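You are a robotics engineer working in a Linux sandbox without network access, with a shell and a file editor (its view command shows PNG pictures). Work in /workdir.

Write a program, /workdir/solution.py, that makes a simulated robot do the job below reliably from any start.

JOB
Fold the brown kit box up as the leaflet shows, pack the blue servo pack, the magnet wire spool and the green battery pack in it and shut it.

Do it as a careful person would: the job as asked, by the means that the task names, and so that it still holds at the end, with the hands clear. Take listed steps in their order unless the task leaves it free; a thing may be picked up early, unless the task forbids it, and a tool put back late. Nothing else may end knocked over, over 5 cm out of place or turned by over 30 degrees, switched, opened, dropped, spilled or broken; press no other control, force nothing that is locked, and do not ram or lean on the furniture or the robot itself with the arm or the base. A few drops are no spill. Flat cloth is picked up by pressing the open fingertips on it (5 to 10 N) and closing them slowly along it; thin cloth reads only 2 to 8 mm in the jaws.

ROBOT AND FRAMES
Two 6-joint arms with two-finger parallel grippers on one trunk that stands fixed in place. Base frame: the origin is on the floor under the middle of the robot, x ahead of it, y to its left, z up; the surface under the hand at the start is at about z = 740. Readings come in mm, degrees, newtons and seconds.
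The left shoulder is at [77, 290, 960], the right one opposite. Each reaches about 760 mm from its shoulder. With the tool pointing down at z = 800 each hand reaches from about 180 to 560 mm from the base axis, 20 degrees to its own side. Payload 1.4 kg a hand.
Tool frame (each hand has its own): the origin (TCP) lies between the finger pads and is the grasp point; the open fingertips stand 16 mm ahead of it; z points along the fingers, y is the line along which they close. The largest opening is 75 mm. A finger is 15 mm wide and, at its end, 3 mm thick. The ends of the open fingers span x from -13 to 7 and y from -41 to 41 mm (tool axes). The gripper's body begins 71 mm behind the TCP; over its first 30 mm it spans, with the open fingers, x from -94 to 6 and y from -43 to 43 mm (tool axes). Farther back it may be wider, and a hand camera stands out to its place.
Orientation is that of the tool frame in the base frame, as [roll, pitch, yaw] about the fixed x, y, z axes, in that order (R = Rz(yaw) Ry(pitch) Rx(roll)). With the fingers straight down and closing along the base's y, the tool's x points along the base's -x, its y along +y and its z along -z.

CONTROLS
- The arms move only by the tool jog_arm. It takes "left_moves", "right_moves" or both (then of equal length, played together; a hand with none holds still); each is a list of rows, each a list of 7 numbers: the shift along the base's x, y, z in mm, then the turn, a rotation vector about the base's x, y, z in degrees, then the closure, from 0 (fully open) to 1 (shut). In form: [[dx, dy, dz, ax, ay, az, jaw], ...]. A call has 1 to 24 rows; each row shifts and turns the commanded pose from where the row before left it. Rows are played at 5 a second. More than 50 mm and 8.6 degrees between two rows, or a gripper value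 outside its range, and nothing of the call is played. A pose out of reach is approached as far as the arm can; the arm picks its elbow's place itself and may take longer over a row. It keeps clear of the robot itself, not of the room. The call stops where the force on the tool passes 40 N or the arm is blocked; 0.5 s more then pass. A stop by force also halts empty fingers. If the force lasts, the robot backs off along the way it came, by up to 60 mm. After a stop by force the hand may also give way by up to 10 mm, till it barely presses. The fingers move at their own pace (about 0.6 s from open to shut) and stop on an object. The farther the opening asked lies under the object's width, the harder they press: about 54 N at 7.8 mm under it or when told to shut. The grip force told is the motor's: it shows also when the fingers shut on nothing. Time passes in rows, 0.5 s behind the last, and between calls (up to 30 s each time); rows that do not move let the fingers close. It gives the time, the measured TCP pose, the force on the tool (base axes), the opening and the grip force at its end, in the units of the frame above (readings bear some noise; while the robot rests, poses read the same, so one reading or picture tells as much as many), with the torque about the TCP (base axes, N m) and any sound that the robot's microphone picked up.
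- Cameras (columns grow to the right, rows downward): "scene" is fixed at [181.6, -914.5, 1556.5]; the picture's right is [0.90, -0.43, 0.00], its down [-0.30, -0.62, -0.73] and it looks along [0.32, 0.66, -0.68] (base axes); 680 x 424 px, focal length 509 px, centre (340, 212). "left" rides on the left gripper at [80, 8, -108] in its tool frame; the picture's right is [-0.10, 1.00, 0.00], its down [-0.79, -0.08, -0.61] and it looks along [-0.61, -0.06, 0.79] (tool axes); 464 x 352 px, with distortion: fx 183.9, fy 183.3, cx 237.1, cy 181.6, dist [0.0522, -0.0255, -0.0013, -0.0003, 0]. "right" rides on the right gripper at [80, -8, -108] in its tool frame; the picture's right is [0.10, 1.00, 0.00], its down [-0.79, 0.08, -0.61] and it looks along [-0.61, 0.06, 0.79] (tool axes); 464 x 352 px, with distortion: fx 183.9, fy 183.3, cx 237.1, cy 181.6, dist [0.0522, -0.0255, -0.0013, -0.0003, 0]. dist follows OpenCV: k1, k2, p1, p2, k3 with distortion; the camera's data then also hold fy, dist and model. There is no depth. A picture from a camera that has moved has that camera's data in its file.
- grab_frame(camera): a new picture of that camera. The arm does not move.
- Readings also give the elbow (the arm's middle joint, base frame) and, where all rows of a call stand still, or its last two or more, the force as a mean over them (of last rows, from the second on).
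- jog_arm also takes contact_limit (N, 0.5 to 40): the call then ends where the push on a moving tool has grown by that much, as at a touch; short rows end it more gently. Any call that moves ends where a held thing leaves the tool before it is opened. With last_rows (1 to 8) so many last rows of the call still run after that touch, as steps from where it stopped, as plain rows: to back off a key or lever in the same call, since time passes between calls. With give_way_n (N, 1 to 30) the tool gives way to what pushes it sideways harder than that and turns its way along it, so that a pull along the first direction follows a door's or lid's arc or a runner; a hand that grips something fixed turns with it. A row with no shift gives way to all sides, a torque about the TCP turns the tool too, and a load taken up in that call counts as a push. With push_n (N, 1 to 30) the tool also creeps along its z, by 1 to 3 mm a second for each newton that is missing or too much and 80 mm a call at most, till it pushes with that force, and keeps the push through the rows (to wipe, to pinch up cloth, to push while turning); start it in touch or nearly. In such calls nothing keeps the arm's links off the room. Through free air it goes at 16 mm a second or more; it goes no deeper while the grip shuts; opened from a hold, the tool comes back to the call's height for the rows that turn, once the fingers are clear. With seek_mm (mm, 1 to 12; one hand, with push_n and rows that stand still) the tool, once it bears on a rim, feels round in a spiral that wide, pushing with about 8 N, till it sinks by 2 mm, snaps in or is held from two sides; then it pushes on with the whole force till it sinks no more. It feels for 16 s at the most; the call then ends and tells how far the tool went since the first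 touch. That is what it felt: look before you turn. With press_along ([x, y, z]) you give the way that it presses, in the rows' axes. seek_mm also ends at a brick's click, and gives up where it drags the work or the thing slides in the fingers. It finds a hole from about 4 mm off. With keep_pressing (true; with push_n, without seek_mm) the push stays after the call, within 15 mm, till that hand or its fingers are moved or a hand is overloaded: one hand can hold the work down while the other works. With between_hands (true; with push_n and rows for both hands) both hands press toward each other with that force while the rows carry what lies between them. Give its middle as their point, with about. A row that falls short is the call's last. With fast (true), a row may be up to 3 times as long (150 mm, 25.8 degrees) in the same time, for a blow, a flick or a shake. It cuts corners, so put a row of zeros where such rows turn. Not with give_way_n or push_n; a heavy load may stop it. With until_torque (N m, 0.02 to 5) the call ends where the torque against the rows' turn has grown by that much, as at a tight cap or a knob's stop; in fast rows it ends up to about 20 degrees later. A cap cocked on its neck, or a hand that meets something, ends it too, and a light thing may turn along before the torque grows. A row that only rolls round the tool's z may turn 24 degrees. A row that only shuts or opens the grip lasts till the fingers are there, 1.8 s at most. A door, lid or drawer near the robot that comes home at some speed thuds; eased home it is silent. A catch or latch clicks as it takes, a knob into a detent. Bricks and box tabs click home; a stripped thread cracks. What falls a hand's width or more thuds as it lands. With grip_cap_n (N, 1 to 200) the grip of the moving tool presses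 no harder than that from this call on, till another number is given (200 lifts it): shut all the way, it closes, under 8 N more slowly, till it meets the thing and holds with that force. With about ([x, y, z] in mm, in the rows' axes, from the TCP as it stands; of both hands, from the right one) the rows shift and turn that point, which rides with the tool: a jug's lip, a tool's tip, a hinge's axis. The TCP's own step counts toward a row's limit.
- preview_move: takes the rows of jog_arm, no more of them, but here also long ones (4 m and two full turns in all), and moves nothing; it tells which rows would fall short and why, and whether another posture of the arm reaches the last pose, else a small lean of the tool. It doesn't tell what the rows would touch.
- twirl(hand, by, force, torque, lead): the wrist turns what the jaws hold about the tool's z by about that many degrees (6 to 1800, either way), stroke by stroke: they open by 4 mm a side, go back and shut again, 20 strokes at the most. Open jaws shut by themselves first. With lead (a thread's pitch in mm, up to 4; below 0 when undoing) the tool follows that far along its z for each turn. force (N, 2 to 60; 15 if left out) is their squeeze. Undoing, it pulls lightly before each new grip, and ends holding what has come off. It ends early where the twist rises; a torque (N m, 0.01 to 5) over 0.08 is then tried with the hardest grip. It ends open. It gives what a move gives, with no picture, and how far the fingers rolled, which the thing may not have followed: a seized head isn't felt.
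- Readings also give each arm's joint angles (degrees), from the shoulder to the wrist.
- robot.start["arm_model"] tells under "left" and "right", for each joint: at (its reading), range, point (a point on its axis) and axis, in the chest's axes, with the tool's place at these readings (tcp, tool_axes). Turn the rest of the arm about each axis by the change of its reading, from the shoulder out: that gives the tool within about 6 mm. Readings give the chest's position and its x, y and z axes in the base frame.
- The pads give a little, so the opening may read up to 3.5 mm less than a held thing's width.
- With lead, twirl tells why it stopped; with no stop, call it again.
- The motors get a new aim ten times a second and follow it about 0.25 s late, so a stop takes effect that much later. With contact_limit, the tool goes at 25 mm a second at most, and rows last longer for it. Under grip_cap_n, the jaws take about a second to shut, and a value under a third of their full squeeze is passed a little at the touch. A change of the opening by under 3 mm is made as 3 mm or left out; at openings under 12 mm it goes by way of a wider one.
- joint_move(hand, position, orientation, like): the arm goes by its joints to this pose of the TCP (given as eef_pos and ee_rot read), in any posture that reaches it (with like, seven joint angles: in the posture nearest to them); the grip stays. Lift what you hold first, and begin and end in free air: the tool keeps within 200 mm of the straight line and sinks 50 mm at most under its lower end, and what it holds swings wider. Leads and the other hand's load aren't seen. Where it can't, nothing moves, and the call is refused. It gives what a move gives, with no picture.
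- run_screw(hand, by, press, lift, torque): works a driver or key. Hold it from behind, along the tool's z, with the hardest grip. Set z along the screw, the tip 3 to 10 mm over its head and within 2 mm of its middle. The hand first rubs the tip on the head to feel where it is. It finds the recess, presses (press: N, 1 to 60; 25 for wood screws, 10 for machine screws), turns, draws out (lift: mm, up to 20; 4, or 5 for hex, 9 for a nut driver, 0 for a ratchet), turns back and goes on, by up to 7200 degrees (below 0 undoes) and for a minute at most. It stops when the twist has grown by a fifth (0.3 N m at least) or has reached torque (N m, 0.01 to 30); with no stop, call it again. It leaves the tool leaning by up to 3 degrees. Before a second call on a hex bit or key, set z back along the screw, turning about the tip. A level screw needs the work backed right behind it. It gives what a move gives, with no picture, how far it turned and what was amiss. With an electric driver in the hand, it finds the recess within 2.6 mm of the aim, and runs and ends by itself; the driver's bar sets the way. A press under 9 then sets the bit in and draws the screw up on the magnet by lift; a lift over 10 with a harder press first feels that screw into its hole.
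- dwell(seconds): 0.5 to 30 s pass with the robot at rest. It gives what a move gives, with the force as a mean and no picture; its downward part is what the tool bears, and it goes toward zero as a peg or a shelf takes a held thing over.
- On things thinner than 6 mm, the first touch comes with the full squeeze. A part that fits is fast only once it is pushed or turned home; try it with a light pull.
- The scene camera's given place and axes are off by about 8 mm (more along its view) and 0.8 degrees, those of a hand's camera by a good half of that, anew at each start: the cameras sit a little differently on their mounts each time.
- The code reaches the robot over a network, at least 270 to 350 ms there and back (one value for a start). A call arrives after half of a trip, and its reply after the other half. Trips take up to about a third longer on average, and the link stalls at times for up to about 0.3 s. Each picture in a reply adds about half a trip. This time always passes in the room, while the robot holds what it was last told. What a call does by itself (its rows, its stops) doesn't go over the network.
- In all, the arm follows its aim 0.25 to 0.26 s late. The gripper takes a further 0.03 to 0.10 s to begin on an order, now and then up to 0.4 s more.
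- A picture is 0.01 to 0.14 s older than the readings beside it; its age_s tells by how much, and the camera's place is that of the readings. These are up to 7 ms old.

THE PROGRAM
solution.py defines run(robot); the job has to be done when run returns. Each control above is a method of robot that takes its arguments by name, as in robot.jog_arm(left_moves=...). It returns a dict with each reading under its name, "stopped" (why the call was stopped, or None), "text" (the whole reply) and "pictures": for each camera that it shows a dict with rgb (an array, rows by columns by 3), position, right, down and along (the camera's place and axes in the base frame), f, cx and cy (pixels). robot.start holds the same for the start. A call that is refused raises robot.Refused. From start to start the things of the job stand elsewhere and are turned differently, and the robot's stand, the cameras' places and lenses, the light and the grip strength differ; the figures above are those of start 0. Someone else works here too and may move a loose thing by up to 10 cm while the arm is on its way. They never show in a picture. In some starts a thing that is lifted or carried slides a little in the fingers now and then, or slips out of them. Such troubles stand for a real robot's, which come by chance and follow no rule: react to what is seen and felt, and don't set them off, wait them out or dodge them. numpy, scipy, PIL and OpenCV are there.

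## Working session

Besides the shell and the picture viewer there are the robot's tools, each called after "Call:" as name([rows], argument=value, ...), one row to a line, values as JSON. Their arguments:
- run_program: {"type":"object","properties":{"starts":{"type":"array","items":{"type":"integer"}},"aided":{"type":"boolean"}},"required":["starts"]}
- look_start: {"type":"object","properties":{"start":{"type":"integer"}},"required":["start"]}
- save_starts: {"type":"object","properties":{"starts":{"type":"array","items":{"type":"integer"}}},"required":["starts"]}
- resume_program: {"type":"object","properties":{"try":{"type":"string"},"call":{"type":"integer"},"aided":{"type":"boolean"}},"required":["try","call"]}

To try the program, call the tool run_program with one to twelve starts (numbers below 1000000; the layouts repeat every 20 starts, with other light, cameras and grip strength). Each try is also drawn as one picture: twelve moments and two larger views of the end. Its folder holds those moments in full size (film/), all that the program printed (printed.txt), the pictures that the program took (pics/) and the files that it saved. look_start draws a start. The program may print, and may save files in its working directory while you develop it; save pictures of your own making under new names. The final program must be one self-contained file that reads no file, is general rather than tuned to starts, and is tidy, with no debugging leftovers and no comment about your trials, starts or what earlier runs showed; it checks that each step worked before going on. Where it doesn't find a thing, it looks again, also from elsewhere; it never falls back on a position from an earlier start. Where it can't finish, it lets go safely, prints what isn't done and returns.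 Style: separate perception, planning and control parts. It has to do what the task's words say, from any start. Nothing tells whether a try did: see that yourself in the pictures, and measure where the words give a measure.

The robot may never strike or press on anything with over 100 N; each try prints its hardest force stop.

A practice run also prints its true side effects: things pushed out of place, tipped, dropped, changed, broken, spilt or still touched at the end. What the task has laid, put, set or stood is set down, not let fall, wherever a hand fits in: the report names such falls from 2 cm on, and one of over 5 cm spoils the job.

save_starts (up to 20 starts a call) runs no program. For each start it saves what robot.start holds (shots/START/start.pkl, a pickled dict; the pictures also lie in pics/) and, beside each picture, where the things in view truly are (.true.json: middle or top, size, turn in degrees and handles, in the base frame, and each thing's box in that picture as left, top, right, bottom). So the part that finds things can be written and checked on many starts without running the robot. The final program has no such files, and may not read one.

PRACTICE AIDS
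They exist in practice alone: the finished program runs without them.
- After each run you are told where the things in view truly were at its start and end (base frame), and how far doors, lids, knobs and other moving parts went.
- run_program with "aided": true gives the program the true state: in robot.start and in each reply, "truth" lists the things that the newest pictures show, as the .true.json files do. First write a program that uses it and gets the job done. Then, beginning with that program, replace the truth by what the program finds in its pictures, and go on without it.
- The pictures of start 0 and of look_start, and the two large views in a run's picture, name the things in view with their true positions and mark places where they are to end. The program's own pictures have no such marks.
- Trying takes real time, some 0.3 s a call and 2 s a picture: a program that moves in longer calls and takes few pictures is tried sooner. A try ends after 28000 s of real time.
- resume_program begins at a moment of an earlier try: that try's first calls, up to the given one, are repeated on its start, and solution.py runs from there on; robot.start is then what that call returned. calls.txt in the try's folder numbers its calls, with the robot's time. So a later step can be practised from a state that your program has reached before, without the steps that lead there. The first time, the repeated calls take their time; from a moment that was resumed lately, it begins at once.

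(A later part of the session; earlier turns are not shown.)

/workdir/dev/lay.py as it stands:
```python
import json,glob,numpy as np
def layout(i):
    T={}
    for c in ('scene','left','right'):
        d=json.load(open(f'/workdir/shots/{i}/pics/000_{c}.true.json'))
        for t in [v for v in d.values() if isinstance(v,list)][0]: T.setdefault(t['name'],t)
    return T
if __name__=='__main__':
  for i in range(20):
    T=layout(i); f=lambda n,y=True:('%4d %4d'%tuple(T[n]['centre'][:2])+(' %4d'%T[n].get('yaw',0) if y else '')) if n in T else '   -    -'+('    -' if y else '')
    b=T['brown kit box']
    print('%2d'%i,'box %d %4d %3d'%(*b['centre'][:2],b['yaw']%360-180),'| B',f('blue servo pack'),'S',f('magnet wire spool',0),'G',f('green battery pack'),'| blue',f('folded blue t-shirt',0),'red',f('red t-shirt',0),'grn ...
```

```bash
cd /workdir && cat src/g_job*
```

```text
# =====================================================================================================
# The job
# =====================================================================================================

SIDES = [Crease(name + " side", 84 * way * X, way * X, 49.5, 45, 164, 84, firm_grip=26) for name, way in (("far", 1), ("near", -1))]
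WINGS = [Crease(name + " wing", vec(79.5 * way, -208, 0), way * X, 41.5, 18, 176, 84) for name, way in (("far", 1), ("near", -1))]
FLAP = Crease("flap", vec(0, -262.7, 0), -Y, 40, 35, 88, 37, steep=90)
FRONT = Crease("front wall", vec(0, 71.2, 0), Y, 50, 25, 90, 85)
EARS = [Ear("far back ear", 1, -1), Ear("near back ear", -1, -1), Ear("far front ear", 1, 1), Ear("near front ear", -1, 1)]
ROLL, LIFTING, RAISING, SHUTTING = Roll(), LidLifting(), LidRaising(), LidShutting()
EAR_HOLD, ROLL_HOLD, LID_HOLD = Hold((-180, 135), (40, 28), 16), Hold((-30,), (25, 12), 20), Hold((16,), (35, 12), 13)

# How the folds may come out, as angle and doubt.
ROLLED = {"front wall": (90, 0), "wall top": (83, 0), "inner wall": (96, 0), "far side": (89.5, 0), "near side": (89.5, 0),
          "far front ear": (90, 0), "near front ear": (90, 0)}
UNROLLED = {"front wall": (45, 12), "wall top": (38, 14), "inner wall": (35, 18), "far side": (85, 4), "near side": (85, 4),
            "far front ear": (88, 8), "near front ear": (88, 8)}
SHUT = {"back wall": (90, 1), "lid": (87, 5), "flap": (90, 0), "far wing": (90, 0), "near wing": (90, 0)}
SPRUNG = {"back wall": (50, 12), "lid": (45, 12), "flap": (52, 8)}

SURVEY = [((400, 190, 140), -60, (-8, 8)), ((470, 90, 125), 10, (-22, 10)), ((350, 110, 130), -115, (5, -12))]
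SEARCH = [((330, 170, 225), -15, (0, 0)), ((430, 90, 225), 0, (-15, 5)), ((350, 130, 225), -100, (0, 0)), ((330, 260, 215), 45, (0, 0))]


class Job:
    def __init__(self, robot):
        self.watch = Watch(robot)
        self.rig = Rig(robot, self.watch.chains)
        self.hands = Hands(self.rig)
        self.resting, self.holding = set(), set()
        self.carried = None

    # ----- getting about -----

    def site(self, box=False, without=None):
        return Site(self.watch.chains, self.watch.frame, self.watch.slabs(box, without))

    def travel(self, arm, pose):
        self.resting.discard(arm)
        self.rig.travel(arm, pose, self.watch.slabs(without=self.carried and self.carried[0].part))

    def rest(self, *arms):
        for arm in arms:
            if arm in self.holding:
                self.holding.remove(arm)
                self.hands.withdraw(arm)
            if arm not in self.resting:
                position, axes = REST[arm.hand]
                self.travel(arm, Pose(position - TABLE_Z * Z, axes, ZERO, FULL_GAP).moved(BASE, arm.frame))
                self.resting.add(arm)

    def take(self, hand):
        """An arm to work with; the other one makes way unless it is holding the box."""
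        arm, other = self.rig[hand], self.rig[other_hand(hand)]
        if other not in self.holding:
            self.rest(other)
        arm.frame = self.watch.frame
        return arm

    # ----- looking -----

    def go_to_lookout(self, arm, place, yaw, tilt):
        """The place is given for the left hand."""
        side, arm.frame = vec(1, 1 if arm.hand == "left" else -1, 1), BASE
        self.travel(arm, Pose(place * side, tool_axes(side[1] * yaw, vec(*tilt, 0) * side), ZERO, FULL_GAP))

    def survey(self):
        watch, start = self.watch, self.rig.robot.start["pictures"]
        for attempt in range(3):
            self.rest(*self.rig.arms.values())
            scene, pictures = [Picture(start["scene"]), watch.grab("scene")], {}
            for hand in HANDS:
                arm = self.take(hand)
                pictures[hand] = [Picture(start[hand])] * (attempt == 0) + [watch.grab(hand)]
                for place, yaw, tilt in SURVEY:
                    self.go_to_lookout(arm, place + attempt * vec(-25, -20, 25), yaw, tilt)
                    pictures[hand].append(watch.grab(hand))
            found = watch.survey(scene, pictures)
            for arm in self.rig.arms.values():
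                arm.take_up(arm.command)
            if found:
                return
        raise Failed("the blank was not found")

    def glance(self, arm, panels=()):
        frame = self.watch.see_box(arm.hand)
        arm.frame = frame or arm.frame
        return frame is not None and self.watch.sure_of(panels)

    def inspect(self, arm, panels=()):
        """Look at the box and these folds from the places that promise to tell the most."""
        watch, numbers = self.watch, panel_numbers(*panels)
        spot = Shape(watch.angles).rim_points()[np.isin(RIMS.panel, numbers or [0])].mean(0)
        arm.frame, frame = watch.frame, watch.frame

        def doubt(pose):
            seen = watch.foresee(arm.hand, *pose.tool(frame))
            way = np.abs(arm.chain.joints(*pose.tool(frame)) - arm.q).max()
            return seen.doubts[numbers].sum() + seen.doubt_at(spot) + way / 60

        poses = viewpoints(self.site(box=True), arm.hand, spot, self.rig[other_hand(arm.hand)].balls)
        found = False
        for pose in sorted(poses, key=doubt)[:4]:
            self.travel(arm, pose.moved(frame, arm.frame))
            found |= self.glance(arm)
            if found and watch.sure_of(panels):
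                break
        if not found:
            raise Failed("the box was lost from view")

    def look(self, arm, panels=()):
        if not self.glance(arm, panels):
            self.inspect(arm, panels)

    def search(self, part):
        """Look all over the table for a part."""
        for hand in HANDS:
            arm = self.take(hand)
            for lookout in SEARCH:
                self.go_to_lookout(arm, *lookout)
                self.glance(arm)
                if self.watch.see_parts(hand, [part]):
                    return
        raise Failed("the %s was not found" % part.name)

    def approach(self, step, hover=None, panels=(), hands=None, avoid=(), box=False):
        """Plan a step and bring a hand above it; plan anew if the box turns out to lie elsewhere."""
        for holder in self.holding:
            hands, avoid = [other_hand(holder.hand)], holder.outlines
        for _ in range(4):
            planned = self.watch.frame
            stance = choose(self.site(box), step, hands, avoid)
            if stance.room < LEAST_ROOM:
                raise Stopped("there is no room for the hand")
            arm, pose = self.take(stance.hand), hover(stance.values) if hover else step.poses(*stance.values)[0]
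            self.travel(arm, pose)
            if not self.glance(arm, panels):
                self.inspect(arm, panels)
                self.travel(arm, pose)
                self.glance(arm)
            if planned.apart(self.watch.frame) < 25:
                return arm, stance.values
        raise Failed("the box doesn't stay in its place")

    # ----- placing and holding the box -----

    def make_room(self, steps, later=()):
        """Slide the box by one of its standing walls to where these steps can be done."""
        watch = self.watch
        walls = [c for c in (*SIDES, FRONT) if watch.angle(c.panel) > 30] or [FLAP] * int(watch.angle(FLAP.panel) > 30)
        for _ in range(4 if walls else 0):
            goal = choose_station(self.site(), Shape(watch.angles).rim_points()[RIMS.crease == 0][::3], steps, later)
            if goal is None:
                return
            self.rest(*self.holding)
            kinds = tuple((c, watch.angle(c.panel), facing) for c in walls for facing in (0, 180))
            for share in (1, 0.5, 0.25):
                tow = Tow(kinds, watch.frame, watch.frame.toward(goal, share))
                if choose(self.site(), tow).room > 0:
                    break
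            arm, values = self.approach(tow)
            if tow.start.apart(watch.frame) < 25:
                watch.disturb(values[0][0].panel, 6)
                watch.drift, watch.frame = 10, self.hands.tow(arm, tow, values)
                self.look(arm)

    def steady(self, hold, step, later=()):
        """See to it that one hand presses the box down, clear of where the other one has to work."""
        for holder in self.holding:
            free = choose(self.site(), step, [other_hand(holder.hand)], holder.outlines)
            if free.hand in step.hands and free.room > min(choose(self.site(), step).room - 4, FAIR_ROOM):
                return
        self.rest(*self.holding)
        plans = []
        for hand in step.hands:
            first, *others = [choose(self.site(), due, [hand]) for due in (step, *later) if hand in due.hands]
            others = [stance for stance in others if stance.room > FAIR_ROOM]
            balls = np.vstack([stance.balls for stance in (first, *others)])
            room = min(first.room, choose(self.site(box=True), hold, [other_hand(hand)], balls).room)
            plans.append((min(room, 16) + 4 * len(others), other_hand(hand), balls))
        _, hand, balls = max(plans, key=lambda plan: plan[0])
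        arm, values = self.approach(hold, hands=[hand], avoid=balls, box=True)
        self.holding.add(arm)
        self.hands.press_down(arm, hold.poses(*values)[1])

    # ----- folding -----

    def crease(self, c, later=()):
        watch, arm = self.watch, None
        for _ in range(12):
            if watch.angle(c.panel) >= c.enough:
                return
            self.rest(*self.holding)
            self.make_room([c], later)
            keep = arm and choose(self.site(), c, [arm.hand]).room > FAIR_ROOM
            arm, values = self.approach(c, hands=[arm.hand] if keep else None)
            start = max(watch.angle(c.panel), 0)
            pinch = Pinch(c, start)
            watch.expect({c.panel: (max(pinch.rest - 10, start), 22)})
            for ear in EARS:
                if ear.wall == c.panel:
                    watch.disturb(ear.panel, 12 if pinch.bending else 3)
            self.hands.pinch_up(arm, pinch, values)
            self.look(arm, [c.panel])
        if watch.angle(c.panel) < c.enough - 6:
            raise Failed("the %s is not folded" % c.panel)

    def fold_sides(self):
        """The handier side comes first, as the blank can then be slid by it.  If both are out of reach, the
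        lid's flap is raised to serve for that."""
        rooms = {c.panel: choose(self.site(), c).room for c in (*SIDES, FLAP)}
        first, second = sorted(SIDES, key=lambda c: -rooms[c.panel])
        if rooms[first.panel] < min(rooms[FLAP.panel], 6):
            self.crease(FLAP)
        self.crease(first, [second])
        self.crease(second, EARS)

    def fold_ear(self, ear, later):
        watch = self.watch
        for _ in range(3):
            if watch.angle(ear.panel) >= EAR_ENOUGH:
                return
            self.make_room([ear], later)
            self.steady(EAR_HOLD, ear, later[:1])
            start = watch.angle(ear.panel)
            arm, values = self.approach(ear, lambda values: ear.astride(*values, start).raised(HOVER), [ear.panel, ear.wall])
            start, wall = watch.angle(ear.panel), watch.angle(ear.wall)
            watch.expect({ear.panel: (start, 6), ear.wall: (wall - 4, 9)}, {ear.panel: (60, 18), ear.wall: (wall, 5)})
            if self.hands.fold_ear(arm, ear, values, wall, start):
                watch.expect({ear.panel: (85, 6), ear.wall: (wall, 4)})
            self.look(arm, [ear.panel])
        if watch.angle(ear.panel) < EAR_ENOUGH - 10:
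            raise Failed("the %s is not folded" % ear.panel)

    def fold_ears(self):
        for number, ear in enumerate(EARS):
            self.fold_ear(ear, EARS[number + 1:])

    def roll_over(self):
        watch, walls = self.watch, ["front wall", "wall top", "inner wall"]
        for _ in range(9):
            if sum(map(watch.angle, walls)) > 260:
                return
            self.make_room([ROLL])
            self.steady(ROLL_HOLD, ROLL)
            arm, values = self.approach(ROLL, panels=walls[:1])
            wall, curl = max(watch.angle("front wall"), 0), watch.angle("wall top") + 0.88 * watch.angle("inner wall")
            if ROLL.edge(wall, curl)[2] < 18:
                watch.expect({"front wall": (12, 9), "wall top": (2, 5), "inner wall": (0, 3)})
                self.hands.peel(arm, ROLL, values)
            else:
                watch.expect({name: (watch.angle(name), 5) for name in walls}, UNROLLED, ROLLED)
                self.hands.roll_over(arm, ROLL, values, wall, curl)
            self.look(arm, walls[:1])
        raise Failed("the front wall's tabs are not in their slots")

    def fold_lid(self):
        self.crease(FLAP, WINGS)
        first, second = sorted(WINGS, key=lambda c: -choose(self.site(), c).room)
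        self.crease(first, [second])
        self.crease(second, [LIFTING, RAISING])

    def lid_angle(self):
        return self.watch.angle("back wall") + self.watch.angle("lid")

    def approach_lid(self, lid):
        return self.approach(lid, lambda values: lid.pushing(values, max(self.lid_angle(), 14), 15).backed(70), ["back wall", "lid"])

    def raise_back_wall(self):
        watch = self.watch
        for _ in range(5):
            if self.lid_angle() > 33:
                return self.make_room([SHUTTING])
            self.make_room([LIFTING, RAISING] if self.lid_angle() < 11 else [RAISING], [SHUTTING])
            self.steady(LID_HOLD, RAISING, [LIFTING])
            if self.lid_angle() < 11:
                arm, values = self.approach(LIFTING, panels=["flap"])
                watch.expect({"back wall": (15, 9), "lid": (4, 4), "flap": (watch.angle("flap"), 4)})
                self.hands.lift_lid(arm, LIFTING, values, watch.angle("flap"))
            else:
                arm, values = self.approach_lid(RAISING)
                start = self.lid_angle()
                watch.expect({"back wall": (35, 10), "lid": (5, 5)})
                self.hands.raise_lid(arm, RAISING, values, start)
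            self.look(arm, ["back wall", "lid"])
        raise Failed("the back wall is not raised")

    # ----- packing and shutting -----

    def pack(self, part):
        watch = self.watch
        self.rest(*self.holding)
        for attempt in range(8):
            if watch.place_of(part) is None:
                self.search(part)
            place = watch.packed.get(part)
            if place and (part.like(place, part.berth).apart(part.berth) < 45 or attempt > 3):
                return
            source = watch.place_of(part)
            carry, stance = plan_carry(self.site(True, part), part, source, watch.frame.carrying(part.berth))
            if stance.room < LEAST_ROOM:
                continue
            arm, taking = self.take(stance.hand), carry.taking(*stance.values)
            arm.frame = source
            self.travel(arm, taking.backed(45).raised(HOVER))
            seen = watch.see_parts(arm.hand, {part, *watch.places}).get(part)
            if seen is None:
                watch.note_part(part, None)
            elif source.apart(part.like(seen, source)) < 30:
                arm.frame = part.like(seen, source)
                self.carried = carry, arm.frame, taking
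                if self.hands.pick_up(arm, part, taking, part.span(stance.values[0][0])):
                    self.deliver(arm, carry, stance.values)
                self.carried = None
        raise Failed("the %s is not in the box" % part.name)

    def deliver(self, arm, carry, values):
        watch, setting = self.watch, carry.setting(*values)
        berth, arm.frame = watch.frame.relative(carry.target), carry.target
        self.travel(arm, setting.raised(HOVER))
        if norm(berth.origin) < 70:
            self.look(arm)
            arm.frame = arm.frame.carrying(berth)
            if arm.frame.apart(carry.target) > 15:
                self.travel(arm, setting.raised(HOVER))
        self.hands.set_down(arm, setting)
        watch.note_part(carry.part, arm.frame.carrying(carry.arrival(*values)))
        watch.see_parts(arm.hand, [carry.part])

    def shut(self):
        watch = self.watch
        for _ in range(4):
            self.make_room([SHUTTING])
            arm, values = self.approach_lid(SHUTTING)
            start, flap = self.lid_angle(), watch.angle("flap")
            watch.expect(SPRUNG, SHUT)
            self.hands.shut_lid(arm, SHUTTING, values, start, flap)
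            self.look(arm, ["lid"])
            if self.lid_angle() > 172:
                return
        raise Failed("the lid doesn't stay shut")

    # ----- the whole -----

    def let_go(self):
        """Put back what is carried, and take the hands off the work.  Gives the arms that were at it."""
        busy = sorted(set(self.rig.arms.values()) - self.resting, key=lambda arm: (arm in self.holding, arm.hand))
        self.holding.clear()
        for arm in busy:
            if len(arm.load):
                carry, arm.frame, taking = self.carried
                if arm.width > min(carry.part.size) - 6:
                    self.travel(arm, taking.raised(HOVER))
                    self.hands.set_down(arm, taking)
                arm.load, self.carried = NOTHING, None
                self.watch.note_part(carry.part, None)
                self.watch.see_parts(arm.hand, [carry.part])
            self.hands.let_go(arm)
        return busy

    def persist(self, step, *arguments):
        """Do a step; after a stop, let go, look at the box afresh and go on from how it is."""
        for attempt in range(4):
            try:
                if attempt:
                    busy = self.let_go()
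                    if busy and self.watch.clutter:
                        self.watch.drift = 20
                        self.inspect(busy[0], self.watch.loose_panels())
                return step(*arguments)
            except Stopped as stop:
                trouble = stop
        raise Failed(trouble)

    def steps(self):
        return [("finding the things", self.survey), ("raising the sides", self.fold_sides), ("folding in the ears", self.fold_ears),
                ("rolling the front wall over", self.roll_over), ("folding the lid's flap and wings", self.fold_lid),
                ("raising the back wall", self.raise_back_wall), *[("packing the " + part.name, self.pack, part) for part in PARTS],
                ("shutting the lid", self.shut)]


def run(robot):
    job = Job(robot)
    steps = job.steps()
    try:
        while steps:
            job.persist(*steps[0][1:])
            steps.pop(0)
    except Failed as trouble:
        print("Not done: %s.  Cause: %s." % (", ".join(step[0] for step in steps), trouble))
    try:
        if steps:
            job.let_go()
        job.rest(*job.rig.arms.values())
    except Stopped as stop:
        print("The hands are not back at rest: %s." % stop)
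```

```bash
cd /workdir && cat src/d5_watch* && cat dev/hook.py
```

```text
# =====================================================================================================
# Perception: what is known of the work place
# =====================================================================================================

class Watch:
    """Keeps the box's frame and folds, the clutter and the parts' places (of packed ones: in the box frame) up to
    date from pictures."""

    def __init__(self, robot):
        self.robot = robot
        self.cameras = {hand: HandCamera(hand, robot.start) for hand in HANDS}
        self.chains = {hand: camera.chain for hand, camera in self.cameras.items()}
        self.palettes, self.latest, self.places, self.packed = {}, {}, {}, {}
        self.frame, self.drift, self.clutter = BASE, 0.0, []
        self.angles, self.doubts = np.zeros((2, len(PANELS)))
        self.other_cases = []

    def grab(self, camera):
        return Picture(self.robot.grab_frame(camera=camera)["pictures"][camera])

    def angle(self, panel):
        return self.angles[PANEL_NAMES.index(panel)]

    def sure_of(self, panels):
        return (self.doubts[panel_numbers(*panels)] < KNOWN).all()

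    def expect(self, case, *other_cases):
        """The box is handled.  Each case tells how its folds may come out, as {panel: (angle, doubt)}; with no
        doubt, a fold is locked.  The next picture that can tell them apart decides."""
        self.angles, self.doubts = self.folds(case)
        self.other_cases, self.drift = other_cases, max(self.drift, 8)

    def folds(self, case):
        angles, doubts = self.angles.copy(), self.doubts.copy()
        for number, fold in zip(panel_numbers(*case), case.values()):
            angles[number], doubts[number] = fold
        return angles, doubts

    def disturb(self, panel, doubt):
        number = PANEL_NAMES.index(panel)
        if self.doubts[number] or not self.angles[number]:
            self.doubts[number] = max(doubt, self.doubts[number])

    def loose_panels(self):
        return [name for name in PANEL_NAMES if not self.sure_of([name])]

    def place_of(self, part):
        return self.frame.carrying(self.packed[part]) if part in self.packed else self.places.get(part)

    def note_part(self, part, place):
        self.places.pop(part, None)
        self.packed.pop(part, None)
        if place and part.fits_at(self.frame.relative(place)):
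            self.packed[part] = self.frame.relative(place)
        elif place:
            self.places[part] = place

    def slabs(self, box=True, without=None):
        parts = [Slab(patch(self.place_of(part).to_base(part.outline()[0]), 4), part.size[2] + CARD)
                 for part in PARTS if part is not without and (part in self.places or part in self.packed and box)]
        return self.clutter + parts + (box_slabs(self.frame, self.angles) if box else [])

    def guess_frame(self, pictures):
        """A first frame for the flat blank, from a picture of the scene camera."""
        picture = pictures[-1].tint(Palette.learn(pictures))
        eye = picture.eye.from_base(Frame(vec(380, 30, TABLE_Z), 0.0))
        seen = BoxFit(picture, Sighting(eye, pose_play(eye, 60, 17, 6, 0.6), self.angles, self.doubts)).solve(6000)
        spin = picture.eye.axes @ seen.eye.axes.T
        ray = spin @ -seen.eye.place
        return Frame(picture.eye.place + ray * (TABLE_Z - picture.eye.place[2]) / ray[2], heading(spin @ X)), seen.good

    def survey(self, scene, pictures):
        """Measure the arms and map the table from each hand's pictures; tells whether that came out well."""
        frame, found = self.guess_frame(scene)
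        views = {self.cameras[hand]: [] for hand in pictures}
        for camera, seen in views.items():
            self.palettes[camera.hand] = Palette.learn(pictures[camera.hand])
            for picture in pictures[camera.hand]:
                self.latest[camera.hand] = picture.tint(self.palettes[camera.hand])
                eye = picture.eye.from_base(frame)
                play = pose_play(eye, *((15, 1.5) if found else (60, 15)), 10, 4, eye.place + 60 * Z)
                seen.append((picture, BoxFit(picture, Sighting(eye, play, self.angles, self.doubts)).solve(2500 if found else 8000)))
            if sum(sighting.good for _, sighting in seen) < 3:
                return False
        self.frame, misfit = calibrate(frame, views)
        eyes = [(picture, sighting.eye.to_base(self.frame)) for seen in views.values() for picture, sighting in seen if sighting.good]
        for part in PARTS:
            place, fit = max((find_part(picture, eye, part) for picture, eye in eyes), key=lambda find: find[1])
            if fit > PART_FOUND:
                self.places[part] = place
        self.clutter = [find_clutter(eyes, self.frame, self.places.values())]
        return misfit < 1.5

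    def box_fit(self, picture, eye, drift, case):
        eye = eye.from_base(self.frame)
        return BoxFit(picture, Sighting(eye, pose_play(eye, drift, drift / 3, 3.5, 0.8), *self.folds(case)))

    def foresee(self, hand, position, axes):
        """What a picture from this pose of the hand would leave in doubt."""
        fit = self.box_fit(self.latest[hand], self.cameras[hand].mount.on(position, axes), max(self.drift, 8), {})
        return fit.sighting(fit.start, foreseen=True)

    def sight(self, picture, eye, case):
        """The box in a picture: near its last place or, if it shows much better so, farther off."""
        seen = self.box_fit(picture, eye, self.drift + 2, case).solve(600 + int(40 * self.drift))
        if seen.match < 0.8:
            moved = self.box_fit(picture, eye, 55, case).solve(5000)
            if moved.match > 0.75 and moved.support > 1.3 * seen.support + 8:
                return moved
        return seen

    def see_box(self, hand):
        """Look for the box with a hand's camera.  Gives the box's frame as that arm has to take it for work
        under its fingers, or None if the picture doesn't tell."""
        camera = self.cameras[hand]
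        picture = self.latest[hand] = self.grab(hand).tint(self.palettes[hand])
        seen, *rivals = sorted((self.sight(picture, camera.eye(picture), case) for case in ({}, *self.other_cases)),
                               key=lambda sighting: -sighting.evidence)
        if any(seen.evidence - rival.evidence < 4 and np.abs(seen.angles - rival.angles).max() > 25 for rival in rivals):
            return None
        (position, axes), (own_position, own_axes) = camera.tool(picture), seen.eye.carrier(camera.mount)
        spin = axes @ own_axes.T
        spot = (position + axes @ FINGERTIP) * vec(1, 1, 0) + TABLE_Z * Z
        own_spot = own_position + spin.T @ (spot - position)
        if not seen.good or seen.doubt_at(own_spot) > 4:
            return None
        yaw = heading(spin @ X)
        self.frame = Frame((position - spin @ own_position) * vec(1, 1, 0) + TABLE_Z * Z, yaw)
        self.angles, self.doubts, self.other_cases = seen.angles, np.where(seen.doubts > 0, np.maximum(seen.doubts, 2), 0), []
        self.drift = min(self.drift, seen.doubt_at(ZERO))
        return Frame(spot - turn(Z, yaw) @ own_spot, yaw)

    def see_parts(self, hand, parts):
        """Look for parts with a hand's camera; gives those that it shows well."""
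        picture = self.latest[hand] = self.grab(hand).tint(self.palettes[hand])
        eye = self.cameras[hand].eye(picture)
        finds = {part: find_part(picture, eye, part) for part in parts}
        found = {part: place for part, (place, fit) in finds.items() if fit > PART_FOUND and norm(place.origin - eye.place) < 480}
        for part, place in found.items():
            self.note_part(part, place)
        return found
"""development wrapper: builds the program from src/, logs, and compares with the truth"""
import sys,glob,pickle,time,traceback
exec(''.join(open(f).read() for f in sorted(glob.glob('/workdir/src/*.py'))))
np.set_printoptions(precision=1,suppress=True,linewidth=220)
def tname(n):
    n=n.replace('brown kit box','').strip()
    return {'':'floor','lid flap':'flap'}.get(n,n.replace('left','far').replace('right','near').replace('lid wing','wing'))
SHORT=dict(zip(PANEL_NAMES,'floor fw wt iw bw lid flap fs ffe fbe fwg ns nfe nbe nwg'.split()))
class Spy:
    def __init__(s,robot):
        s.robot=robot; s.start=robot.start; s.Refused=robot.Refused; s.T={}; s.log=[]; s.n=0; s.time=0; s.take('start',{},robot.start)
    def take(s,k,kw,r):
        s.seen={tname(t['name']):t for t in r.get('truth',[])}; s.T.update(s.seen); s.log.append((k,kw,r)); s.time=r.get('time_s',s.time)
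        ex=[(a,v) for a,v in r.items() if not any(a.endswith(x) for x in ['_pos','_rot','_force','_torque','_width',' angles','_elbow','position','axes',' force']) and a not in ('text','truth','pictures','time_s','arm_model') and v is not None and 'joints allow' not in a and 'so far' not in a and 'left the tool' not in str(v)]
        if ex and k in('jog_arm','joint_move','dwell') and not r.get('stopped'): P('NOTE',str(ex)[:130])
        return r
    def __getattr__(s,k):
        def f(**kw):
            s.n+=1; return s.take(k,kw,getattr(s.robot,k)(**kw))
        return f
    def frame(s):
        b=s.T.get('floor'); return b and Frame(vec(*b['centre'][:2],740),wrap(b['yaw']+180))
SPY=JOB=None; VERBOSE=set(); STACK=[]; BASEN=0
def P(*a): print('%d/%.0f'%(SPY.n+BASEN,SPY.time) if SPY else '',*a)
def F(f): return '(%.0f,%.0f,%.0f)'%(*f.origin[:2],f.yaw)
def truth(names=None): return ' '.join('%s=%.0f'%(SHORT[n],t['now']) for n,t in SPY.seen.items() if 'now' in t and abs(t['now'])>1.5 and (names is None or n in names))
def tpart(p,inbox):
    t=SPY.T.get(p.name)
    if not t: return ''
    f=Frame(vec(*t['centre']),t.get('yaw',0)); return F(SPY.frame().relative(f) if inbox else f)+('' if t['centre'][2]<758 else 'z%.0f'%t['centre'][2])
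def patch_(cls,name,after=None,before=None):
    f=getattr(cls,name) if cls else globals()[name]
    def g(*a,**k):
        ctx=before(*a,**k) if before else None; STACK.append(name); t=time.process_time()
        try: r=f(*a,**k)
        finally: STACK.pop()
        if after: after(r,ctx,time.process_time()-t,*a,**k)
        return r
    setattr(cls,name,g) if cls else globals().__setitem__(name,g)
def _see(r,d0,t,w,hand):
    s=LAST[0]; tf=SPY.frame(); tr=lambda n:SPY.seen.get(n,{}).get('now')
    folds=' '.join('%s %.0f%s(%.0f)'%(SHORT[n],w.angles[k],'' if tr(n) is None else '/%.0f'%tr(n),w.doubts[k]) for k,n in enumerate(PANEL_NAMES) if d0[k]>KNOWN or (tr(n) is not None and abs(tr(n)-w.angles[k])>7))
    P(' see',hand[0],'m%.2f/%.0f'%(s.match,s.support),'NONE' if r is None else F(w.frame)+' z%+.0f'%(r.origin[2]-740),'T'+F(tf) if tf else '',folds)
LAST=[None]
patch_(BoxFit,'solve',lambda r,*a,**k:LAST.__setitem__(0,r if LAST[0] is None or r.match>=LAST[0].match else LAST[0]))
patch_(Watch,'see_box',_see,lambda w,h:(LAST.__setitem__(0,None),w.doubts.copy())[1])
patch_(Watch,'survey',lambda r,c,t,w,*a:P('survey',r,F(w.frame),'T'+F(SPY.frame()) if SPY.frame() else '',[(p.name[:4],F(f)) for p,f in w.places.items()],[c.offsets for c in w.chains.values()],'%.0fs'%t))
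patch_(Watch,'see_parts',lambda r,c,t,w,h,ps:P(' parts',h[0],' '.join('%s %s T%s'%(p.name[:4],(F(w.packed[p])+'in' if p in w.packed else F(r[p])) if p in r else '-',tpart(p,p in w.packed)) for p in ps)))
patch_(None,'choose_station',lambda r,c,t,site,o,steps,later=():r and P('station',F(site.frame),'->',F(r),'%.0f>%.0f'%tuple(rate_stations(site,steps,vec(*[(*f.origin[:2],f.yaw) for f in (site.frame,r)]))),'%.0fs'%t))
CH=[None]
patch_(None,'choose',lambda r,*a,**k:CH.__setitem__(0,r)); patch_(None,'plan_carry',lambda r,*a,**k:CH.__setitem__(0,r[1]))
patch_(Job,'let_go',None,lambda j:P('LETGO'))
def _stroke(name):
    def before(h,arm,*a):
        st=CH[0]; P(name.upper(),getattr(getattr(a[0],'crease',a[0]),'panel',getattr(a[0],'name','')) if a else '',arm.hand[0],' '.join('%.0f'%v if np.ndim(v)==0 and not isinstance(v,tuple) else str([getattr(u,'panel',np.round(u) if isinstance(u,float) else u) for u in v]).replace('np.float64','') for v in st.values) if st else '','room %.0f'%st.room if st else '',*['%.0f'%x for x in a[2:] if isinstance(x,(float,bool,np.bool_,int))])
    patch_(Hands,name,None,before)
for n in vars(Hands).copy():
    if n not in('withdraw','push_lid','let_go','plant','follow') and n[0]!='_': _stroke(n)
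def _play(r,arms,t,rig,*a,**k):
    if VERBOSE&set(STACK) and 'travel' not in STACK:
        for x in arms: P('    %s g%s e%s F%s w%.0f/%.0f'%(x.hand[0],x.goal.round(0),(x.tip-x.goal).round(0),x.felt.round(0),x.width,x.gap),truth(WATCHED))
WATCHED=None
patch_(Rig,'play',_play,lambda rig,*a,**k:[x for x in rig.arms.values() if x.rows]); patch_(Rig,'travel')
def snapshot(tag):
    w,rig=JOB.watch,JOB.rig; rb=w.robot; w.robot=rig.robot=None
    import copy
    st=dict(n=SPY.n+BASEN,T=SPY.T,cams={h:(c.chain.offsets,c.mount.place,c.mount.axes,c.stated.place,c.stated.axes) for h,c in w.cameras.items()},pal={h:vars(p) for h,p in w.palettes.items()},
        frame=vars(w.frame),drift=w.drift,angles=w.angles.copy(),doubts=w.doubts.copy(),clutter=w.clutter[0].distance<0,places={p.name:vars(f) for p,f in w.places.items()},packed={p.name:vars(f) for p,f in w.packed.items()},
        arms={h:dict(lag_up=a.lag_up,lag_down=a.lag_down,command=a.command,gap=a.gap,rest=a in JOB.resting) for h,a in rig.arms.items()},reading={k:v for k,v in rig.reading.items() if k!='pictures'},
        latest={h:{k:v for k,v in vars(p).items() if k!='eye'} for h,p in w.latest.items()})
    w.robot=rig.robot=rb; pickle.dump(st,open('snap_%s.pkl'%tag,'wb')); P('== snapshot',tag)
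def restore(robot,path):
    global BASEN
    st=pickle.load(open(path,'rb')); BASEN=st['n']; SPY.T={**st['T'],**SPY.T}
    HandCamera.__init__=lambda s,hand,start:(setattr(s,'hand',hand),setattr(s,'chain',Chain(hand,st['cams'][hand][0])),setattr(s,'mount',Eye(*st['cams'][hand][1:3])),setattr(s,'stated',Eye(*st['cams'][hand][3:])))[0]
    robot.start={**st['reading'],**robot.start}; job=Job(robot); w=job.watch
    w.palettes={h:Palette(**p) for h,p in st['pal'].items()}; w.frame=Frame(**st['frame']); w.drift,w.angles,w.doubts=st['drift'],st['angles'],st['doubts']; w.clutter=[Slab(st['clutter'],CLUTTER_HEIGHT)]
    w.places={p:Frame(**st['places'][p.name]) for p in PARTS if p.name in st['places']}
    w.packed={p:Frame(**st['packed'][p.name]) for p in PARTS if p.name in st.get('packed',{})}
    for h,d in st['latest'].items(): w.latest[h]=p=Picture.__new__(Picture); vars(p).update(d)
    for h,d in st['arms'].items():
        a=job.rig[h]; a.take_up(d['command']); a.lag_up,a.lag_down,a.gap=d['lag_up'],d['lag_down'],d['gap']; a.frame=w.frame
        if d['rest']: job.resting.add(a)
    return job
def steps_from(job,first=0,last=99):
    for k,st in list(enumerate(job.steps()))[first:last]:
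        try: job.persist(*st[1:]); job.rest(*job.holding)
        except Failed as e:
            P('FAILED',st[0],e); job.let_go()
            if k<3: raise
        snapshot(str(k))
    job.rest(*job.rig.arms.values()); SPY.grab_frame(camera='scene')
_Stopped=Stopped.__init__
def _st(s,*a): _Stopped(s,*a); P('STOP',str(a)[:110])
Stopped.__init__=_st
def wrapped(f,snap=None):
    def run(robot):
        global SPY,JOB
        sys.stdout=open('out.txt','w',buffering=1); SPY=Spy(robot)
        try: JOB=restore(SPY,snap(robot) if callable(snap) else snap) if snap else Job(SPY); f(JOB)
        except (Stopped,Failed) as e: P('ABORT',repr(e)[:300])
        except Exception: P('CRASH',traceback.format_exc()[-1500:])
        finally:
            P('end',truth(),'cpu %.0f'%time.process_time()); pickle.dump(SPY.log,open('log.pkl','wb'))
    return run
patch_(Hands,'plant',lambda r,n,t,h,arm,p,v:P('  plant want %.0f aim %.0f got %.0f n%d F%s'%(p.inside,*r,SPY.n-n,arm.felt.round(0))),lambda *a:SPY.n)
```

```bash
cd /workdir && ls old/src8 old/ && grep -n -i "roll\|hook" old/src8/* | head -40
```

```text
old/:
hook_ctx4.py
src10
src11
src8
src9
src_ctx4

old/src8:
a_geom.py
b_kin.py
c_box.py
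d1_sight.py
d2_fit.py
e_plan.py
f_ctrl.py
g_job.py
hook.py
old/src8/a_geom.py:4:floor; its x points to the far side wall and its y to the front (the wall that is rolled over).
old/src8/c_box.py:59:    for a, b in zip(corners, np.roll(corners, -1, 0)):
old/src8/e_plan.py:139:    def pose(self, facing, slide, roll, inside, lean, gap, force=None):
old/src8/e_plan.py:141:        axes = turn(self.out, roll) @ tool_axes(heading(self.along) + facing)
old/src8/e_plan.py:180:class Roll:
old/src8/e_plan.py:185:    def pose(self, facing, slide, roll, place, lean, gap, force=None):
old/src8/e_plan.py:186:        axes = turn(Y, roll) @ tool_axes(facing)
old/src8/e_plan.py:311:    """The rolled front wall between the jaws."""
old/src8/g_job.py:123:    def roll_over(self, stance, start):
old/src8/g_job.py:124:        rig, arm, roll, values = self.rig, self.rig[stance.hand], Roll(), stance.values
old/src8/g_job.py:125:        first = roll.raising(values, start)
old/src8/g_job.py:126:        beside = roll.beside(values, start)
old/src8/g_job.py:129:        DEV('roll', arm, WATCH())
old/src8/g_job.py:133:                arm.go(roll.raising(values, angle, extra), rows=1)
old/src8/g_job.py:135:            extra += np.clip(0.15 * (arm.goal - arm.tip) @ roll.crease.normal(angle), -1.5, 1.5)
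old/src8/g_job.py:139:            arm.go(roll.tucking(values, share, extra * (share < 4)), rows=rows)
old/src8/g_job.py:144:        arm.go(roll.tucking(values, 5), gap=0, point=arm.point, rows=3)
old/src8/hook.py:77:def t_roll(rig):
old/src8/hook.py:78:    H=Hands(rig); f=true_frame(rig,None); st=Roll().plan(f); hold=Hold(vec(0,-30,0),(25,12),20); h=hold.plan(f,[st],BOXWALLS); print('roll',desc(st,h))
old/src8/hook.py:80:    rig.travel(arm,Roll().poses(*st.values)[0]); LOOK(arm,'fw','wt','iw','ffe','nfe','fs','ns'); H.roll_over(st,ang('fw'))
old/src8/hook.py:81:    rig.rest(arm); H.withdraw(holder); rig.rest(holder); true_frame(rig); DEV('rolled')
```

```bash
cd /workdir && cat dev/rp.py dev/lv.py dev/dry.py dev/ed.py solution.py; ls runs | tail -20
```

```text
"""rp.py RUN START a b [panels]: per call, the calibrated fingertip in the true box frame;  rp.py RUN START pics i j k: contact sheet"""
import sys; sys.path.insert(0,'/workdir/dev')
from data import *
d=glob.glob('/workdir/runs/%03d_start%s'%(int(sys.argv[1]),sys.argv[2]))[0]; log=pickle.load(open(d+'/log.pkl','rb'))
SHORT=dict(zip(PANEL_NAMES,'floor fw wt iw bw lid flap fs ffe fbe fwg ns nfe nbe nwg'.split()))
base=int(open(d+'/out.txt').readline().split('/')[0]) if not glob.glob(d+'/snap_0.pkl') else 0
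if os.path.exists(d+'/base.txt'): base=int(open(d+'/base.txt').read())
if sys.argv[3]=='pics':
    ims=[]
    for i in map(int,sys.argv[4:]):
        k,kw,r=log[i-base]; cam,data=list(r['pictures'].items())[0]; im=np.asarray(data['rgb'],np.uint8)[...,::-1]
        im=im[::-1,::-1].copy() if cam!='scene' else cv2.resize(im[60:320,70:413],(464,352)); cv2.putText(im,'%d %s'%(i,cam),(4,18),0,.55,(0,255,255),2); ims.append(im)
    grid(ims,min(3,len(ims))); sys.exit()
sn=sorted(glob.glob(d+'/snap_*.pkl')); off={h:pickle.load(open(sn[0],'rb'))['cams'][h][0] for h in HANDS} if sn else pickle.load(open(d+'/off.pkl','rb'))
a,b=map(int,sys.argv[3:5]); W=sys.argv[5].split(',') if sys.argv[5:] else []; T={}
for i,(k,kw,r) in enumerate(log):
    seen={tname(t['name']):t for t in r.get('truth',[])}; T.update(seen)
    if not a<=i+base<=b: continue
    f=T['floor']; f=Frame(vec(*f['centre'][:2],740),wrap(f['yaw']+180)); s='%d %s'%(i+base,k[:4]+' '+kw.get('camera',''))
    for h in HANDS:
        if kw.get(h+'_moves'):
            q=Chain(h).joints(*read_pose(r,h)); p,ax=Chain(h,off[h]).tcp(q); A=f.axes.T@ax
            w=r[h+'_gripper_width']; s+='%s n%d %s%s z%s w%.0f/%.0f G%.0f F%s'%(h[0],len(kw[h+'_moves']),f.from_base(p+ax@(FINGERTIP-w/2*Y)).round(0),f.from_base(p+ax@(FINGERTIP+w/2*Y)).round(0),np.degrees(np.arcsin(A[:2,2])).round(0),w,75*(1-kw[h+'_moves'][-1][6]),r[h+'_finger_force'],(f.axes.T@vec(*r[h+'_contact_force'])).round(0))
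    if k=='jog_arm': print(re.sub(r'\[ ','[',re.sub(' +',' ',s.replace('jog_','').replace('. ',' ').replace('.]',']'))),'(%.0f,%.0f,%.0f)'%(*f.origin[:2],f.yaw),*['%s=%.0f'%(SHORT[n],t['now']) for n,t in seen.items() if SHORT.get(n) in W and 'now' in t],r.get('heard') or '',(r.get('stopped') or '')[11:60])
"""compact log view: lv.py RUN START [from_call [to_call]] ; merges a stroke with the next see line"""
import sys,re,glob
d=glob.glob('/workdir/runs/%03d_start%s*'%(int(sys.argv[1]),sys.argv[2]))[0]; a=int(sys.argv[3]) if sys.argv[3:] else 0; b=int(sys.argv[4]) if sys.argv[4:] else 1e9
out=[""]
for l in open(d+'/out.txt'):
    l=l.rstrip(); m=re.match(r'(\d+)/(\d+) +(.*)',l)
    if not m: out.append(l); continue
    n,t,s=int(m[1]),m[2],m[3]
    if not a<=n<=b: continue
    if s.startswith('see'):
        k=re.match(r'see (\w) m(\S+) (\S+)(?: z\S+)? (T\S+)? ?(.*)',s)
        txt=k[5].strip(); bad=k[3]=='NONE' or float(k[2].split('/')[0])<.7
        if k[3]!='NONE' and k[4]:
            e=[float(u)-float(v) for u,v in zip(k[3][1:-1].split(','),k[4][2:-1].split(','))]
            if max(abs(e[0]),abs(e[1]))>22 or abs(e[2])>4: bad=True
        if txt or bad: out[-1]+=' |%s%s %s'%(k[1],(' m'+k[2]+' '+k[3]+(k[4] or '')) if bad else '',re.sub(r'\([23]\)','',txt))
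    elif s.startswith('plant'): out[-1]+=' <'+re.sub(r'[a-z]+ |F.*|n1 ','',s).strip()+'>'
    elif re.match(r'[lr] g\[',s):
        if len(sys.argv)>5: out.append('%d %s'%(n,re.sub(r'\.(?=[ \]])|(?<=\[) +','',re.sub(' +',' ',s))))
    elif s.startswith('survey'): out.append('%d %s'%(n,s.split('[')[0]))
    else: out.append('%d %s'%(n,s.replace('room ','r').replace('PINCH_UP','P')))
print('\n'.join(o[:170] for o in out))
"""dry run of solution.py on an ideal fake robot with a crude renderer: catches exceptions, and shows the plans"""
import sys,pickle,os,numpy as np
sys.path.insert(0,'/workdir/dev')
from lay import layout
G={}; exec(open('/workdir/solution.py').read(),G); globals().update({k:v for k,v in G.items() if k[0]!='_'})
class Fake:
    class Refused(Exception): pass
    def __init__(s,i):
        s.start=pickle.load(open(f'/workdir/shots/{i}/start.pkl','rb')); s.r={k:v for k,v in s.start.items() if k not in('arm_model','pictures')}; s.r['stopped']=None; s.r['time_s']=0
    def jog_arm(s,left_moves=None,right_moves=None,**kw):
        for h,m in (('left',left_moves),('right',right_moves)):
            for row in m or []:
                assert np.isfinite(row).all() and norm(row[:3])<=50 and norm(row[3:6])<=8.6 and 0<=row[6]<=1
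                p,a=read_pose(s.r,h); s.r[h+'_eef_pos']=list(p+row[:3]); s.r[h+'_ee_rot']=list(Rotation.from_matrix(turn(row[3:6])@a).as_euler('xyz',degrees=True)); s.r[h+'_gripper_width']=max(75*(1-row[6]),WIDTH[0])
        s.r['time_s']+=.2*len(left_moves or right_moves)+.9
        return dict(s.r)
    def joint_move(s,hand,position,orientation): s.r[hand+'_eef_pos']=position; s.r[hand+'_ee_rot']=orientation; return dict(s.r)
    def grab_frame(s,camera): s.r['time_s']+=.6; return dict(pictures={camera:s.start['pictures'][camera]})
    def dwell(s,seconds): return dict(s.r)
WIDTH=[2]
def fake_survey(w,scene,pictures):
    T=layout(I); b=T['brown kit box']; w.frame=Frame(vec(*b['centre'][:2],740),wrap(b['yaw']+180))
    w.places={p:Frame(vec(*T[p.name]['centre'][:2],740),T[p.name].get('yaw',0)) for p in PARTS}
    rx,ry=RED[I]; x,y=CELLS[...,0],CELLS[...,1]
    w.clutter=[Slab((x<rx-155)|(np.hypot(x-rx,y-ry)<100)|(np.hypot(x-rx-258,y-ry-13)<105)|((y<ry-657)&(x>rx-62)),CLUTTER_HEIGHT)]
    for h in HANDS: w.latest[h]=pictures[h][0].tint(Palette.learn(pictures[h]))
    return True
def fake_see(w,hand):
    if w.other_cases: w.angles,w.doubts=w.folds(w.other_cases[-1]); w.other_cases=[]
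    for k in np.flatnonzero(w.doubts>KNOWN): w.angles[k]+=FIX.get(PANEL_NAMES[k],0)*(w.angles[k]>20)
    w.doubts=np.minimum(w.doubts,2); w.drift=2; return w.frame
FIX={'far side':3,'near side':3,'far wing':3,'near wing':3,**{e.panel:1 for e in EARS}}
RED={0:(295,352),1:(295,301),2:(345,402),3:(295,352),4:(295,301),5:(345,352),6:(345,301),7:(295,301),8:(295,402),9:(395,401),10:(395,302),11:(345,402),12:(295,402),13:(395,402),14:(295,452),15:(345,352),16:(345,452),17:(345,402),18:(295,251),19:(345,452)}
Watch.survey=fake_survey; Watch.see_box=fake_see; Watch.see_parts=lambda w,h,ps:{p:w.place_of(p) for p in ps}
_pu=Hands.pick_up
def pu(h,arm,part,pose,span):
    WIDTH[0]=span; r=_pu(h,arm,part,pose,span); WIDTH[0]=2; return r
Hands.pick_up=pu
os.makedirs('/tmp/dry',exist_ok=True); so=sys.stdout
for I in eval(sys.argv[1]) if sys.argv[1:] else [15]:
    os.makedirs('/tmp/dry/%d'%I,exist_ok=True); os.chdir('/tmp/dry/%d'%I); G['run'](Fake(I)); sys.stdout=so
    L=open('out.txt').read().splitlines(); print(I,' | '.join(re.sub(r'station \S+ -> | \d+s$','',l.split(' ',1)[1]) for l in L if any(k in l for k in('station','ABORT','STOP','FAILED','end ',)) or (' room ' in l and float(l.split(' room ')[1].split()[0])<8))+'  t='+L[-1].split()[0])
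    if any('CRASH' in l for l in L): print('\n'.join(L[-7:])); break
def sub(path, old, new):
    path='/workdir/src/'+path+'.py'; s=open(path).read(); assert s.count(old)==1,(path,old,s.count(old)); open(path,'w').write(s.replace(old,new))
def between(path, a, b, new):
    path='/workdir/src/'+path+'.py'; s=open(path).read(); i=s.index(a); j=s.index(b,i) if b else len(s); open(path,'w').write(s[:i]+new+s[j:])
exec(open('/workdir/dev/hook.py').read())
VERBOSE={'roll_over','shut_lid'}
def main(job):
    steps_from(job)
run=wrapped(main)
061_start17
061_start18
062_start12
062_start15
062_start17
062_start18
062_start3
062_start6
063_start12
063_start15
063_start17
063_start18
063_start3
063_start6
064_start12
064_start15
064_start17
064_start18
064_start3
064_start6
```

```bash
cd /workdir && sed -n 178,215p old/src8/e_plan.py; sed -n 120,152p old/src8/g_job.py; grep -l "^roll\|roll " runs/*/printed.txt runs/*/out.txt 2>/dev/null | head -30
```

```text
class Roll:
    """The front wall is raised by one finger, and the other takes the creased inner wall down over the ears."""
    crease = Crease("front wall", vec(0, 74.5, CARD / 2), Y, 52, 12, 90)
    lean = 38.0

    def pose(self, facing, slide, roll, place, lean, gap, force=None):
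        axes = turn(Y, roll) @ tool_axes(facing)
        return Pose(place + scaled(X, slide), turn(-X, lean) @ axes, finger_point(axes, Y, gap), gap, force)

    def raising(self, values, angle, extra=0.0):
        c = self.crease
        corner = c.spot + c.length * c.radial(angle) - CARD / 2 * c.normal(angle)
        overlap = min(max(corner[2] - 1, 0) / cos(self.lean), 21)
        force = (np.interp(angle, (20, 50, 80), (3.5, 4, 5.5)) + extra) * c.normal(angle) - np.interp(angle, (20, 65), (5, 1)) * c.radial(angle)
        return self.pose(*values, corner - overlap * c.radial(max(angle, 90 - self.lean)), self.lean, FULL_GAP, force)

    def beside(self, values, angle):
        pose = self.raising(values, angle)
        return Pose(pose.place + np.interp(angle, (0, 30), (32, 14)) * Y, pose.axes, pose.point, pose.gap)

    def tucking(self, values, share, extra=0.0):
        out, height, lean, gap, push, down = (np.interp(share, range(7), steps) for steps in (
            (84, 83, 81, 78, 76.5, 76, 76), (31, 30, 29, 27, 20, 10, 9), (self.lean, self.lean, 20, 0, 0, 0, 10),
            (FULL_GAP, 54, 46, 35, 26, 24, 9), (5, 4, 3, 3, 3, 2, 0), (0, 1, 5, 7, 5, 2, 0)))
        return self.pose(*values, vec(0, out, height), lean, gap, -(push + extra) * Y - down * Z)

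    def poses(self, *values):
        return [self.beside(values, 0).raised(HOVER), self.beside(values, 0), self.raising(values, 0), self.raising(values, 50),
                self.tucking(values, 1), self.tucking(values, 5)]

    def plan(self, frame, blocks=()):
        return choose(frame, self.poses, [(-10, 0, 10, 4), (-20, 0, 20, 10)], (0, 180), blocks=blocks)


class Lid:
    """The back wall and the lid.  angle is the sum of their folds; the back wall stops at a right angle."""
        rig.play(grip_cap_n=200)
        DEV('   done', WATCH())

    def roll_over(self, stance, start):
        rig, arm, roll, values = self.rig, self.rig[stance.hand], Roll(), stance.values
        first = roll.raising(values, start)
        beside = roll.beside(values, start)
        arm.go(beside.raised(max(beside.place[2], 25))).move(first.place + 10 * Y, step=8).go(first, force=-4 * Y - 2 * Z, rows=3)
        rig.play()
        DEV('roll', arm, WATCH())
        extra, angle = 0.0, start
        for aim in (45, 62, 74):
            for angle in np.linspace(angle, aim, int(abs(aim - angle) / 6) + 2)[1:]:
                arm.go(roll.raising(values, angle, extra), rows=1)
            rig.play()
            extra += np.clip(0.15 * (arm.goal - arm.tip) @ roll.crease.normal(angle), -1.5, 1.5)
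            DEV('%.0f extra %.1f' % (angle, extra), arm, WATCH())
        rig.robot.grab_frame(camera=arm.hand)
        for share, rows in ((1, 4), (1.5, 3), (2, 3), (2.5, 3), (3, 3), (3.5, 3), (4, 3), (5, 3), (5.3, 2), (5.6, 2), (6, 2)):
            arm.go(roll.tucking(values, share, extra * (share < 4)), rows=rows)
            rig.play(grip_cap_n=200); DEV(share, arm, rig.reading[arm.hand + '_finger_force'], WATCH())
        arm.move(gap=0, rows=2)
        rig.play(); DEV('shut', arm, rig.reading[arm.hand + '_finger_force'], WATCH())
        rig.robot.grab_frame(camera=arm.hand)
        arm.go(roll.tucking(values, 5), gap=0, point=arm.point, rows=3)
        rig.play(); DEV('upright', arm, WATCH())
        arm.move(force=ZERO, rows=2).move(gap=24, rows=3).shift(60 * Z)
        rig.play(); DEV('released', WATCH())
runs/039_start15/out.txt
runs/040_start15/out.txt
runs/041_start15/out.txt
runs/042_start15/out.txt
runs/045_start15/out.txt
runs/047_start15/out.txt
runs/048_start15/out.txt
runs/049_start15/out.txt
```

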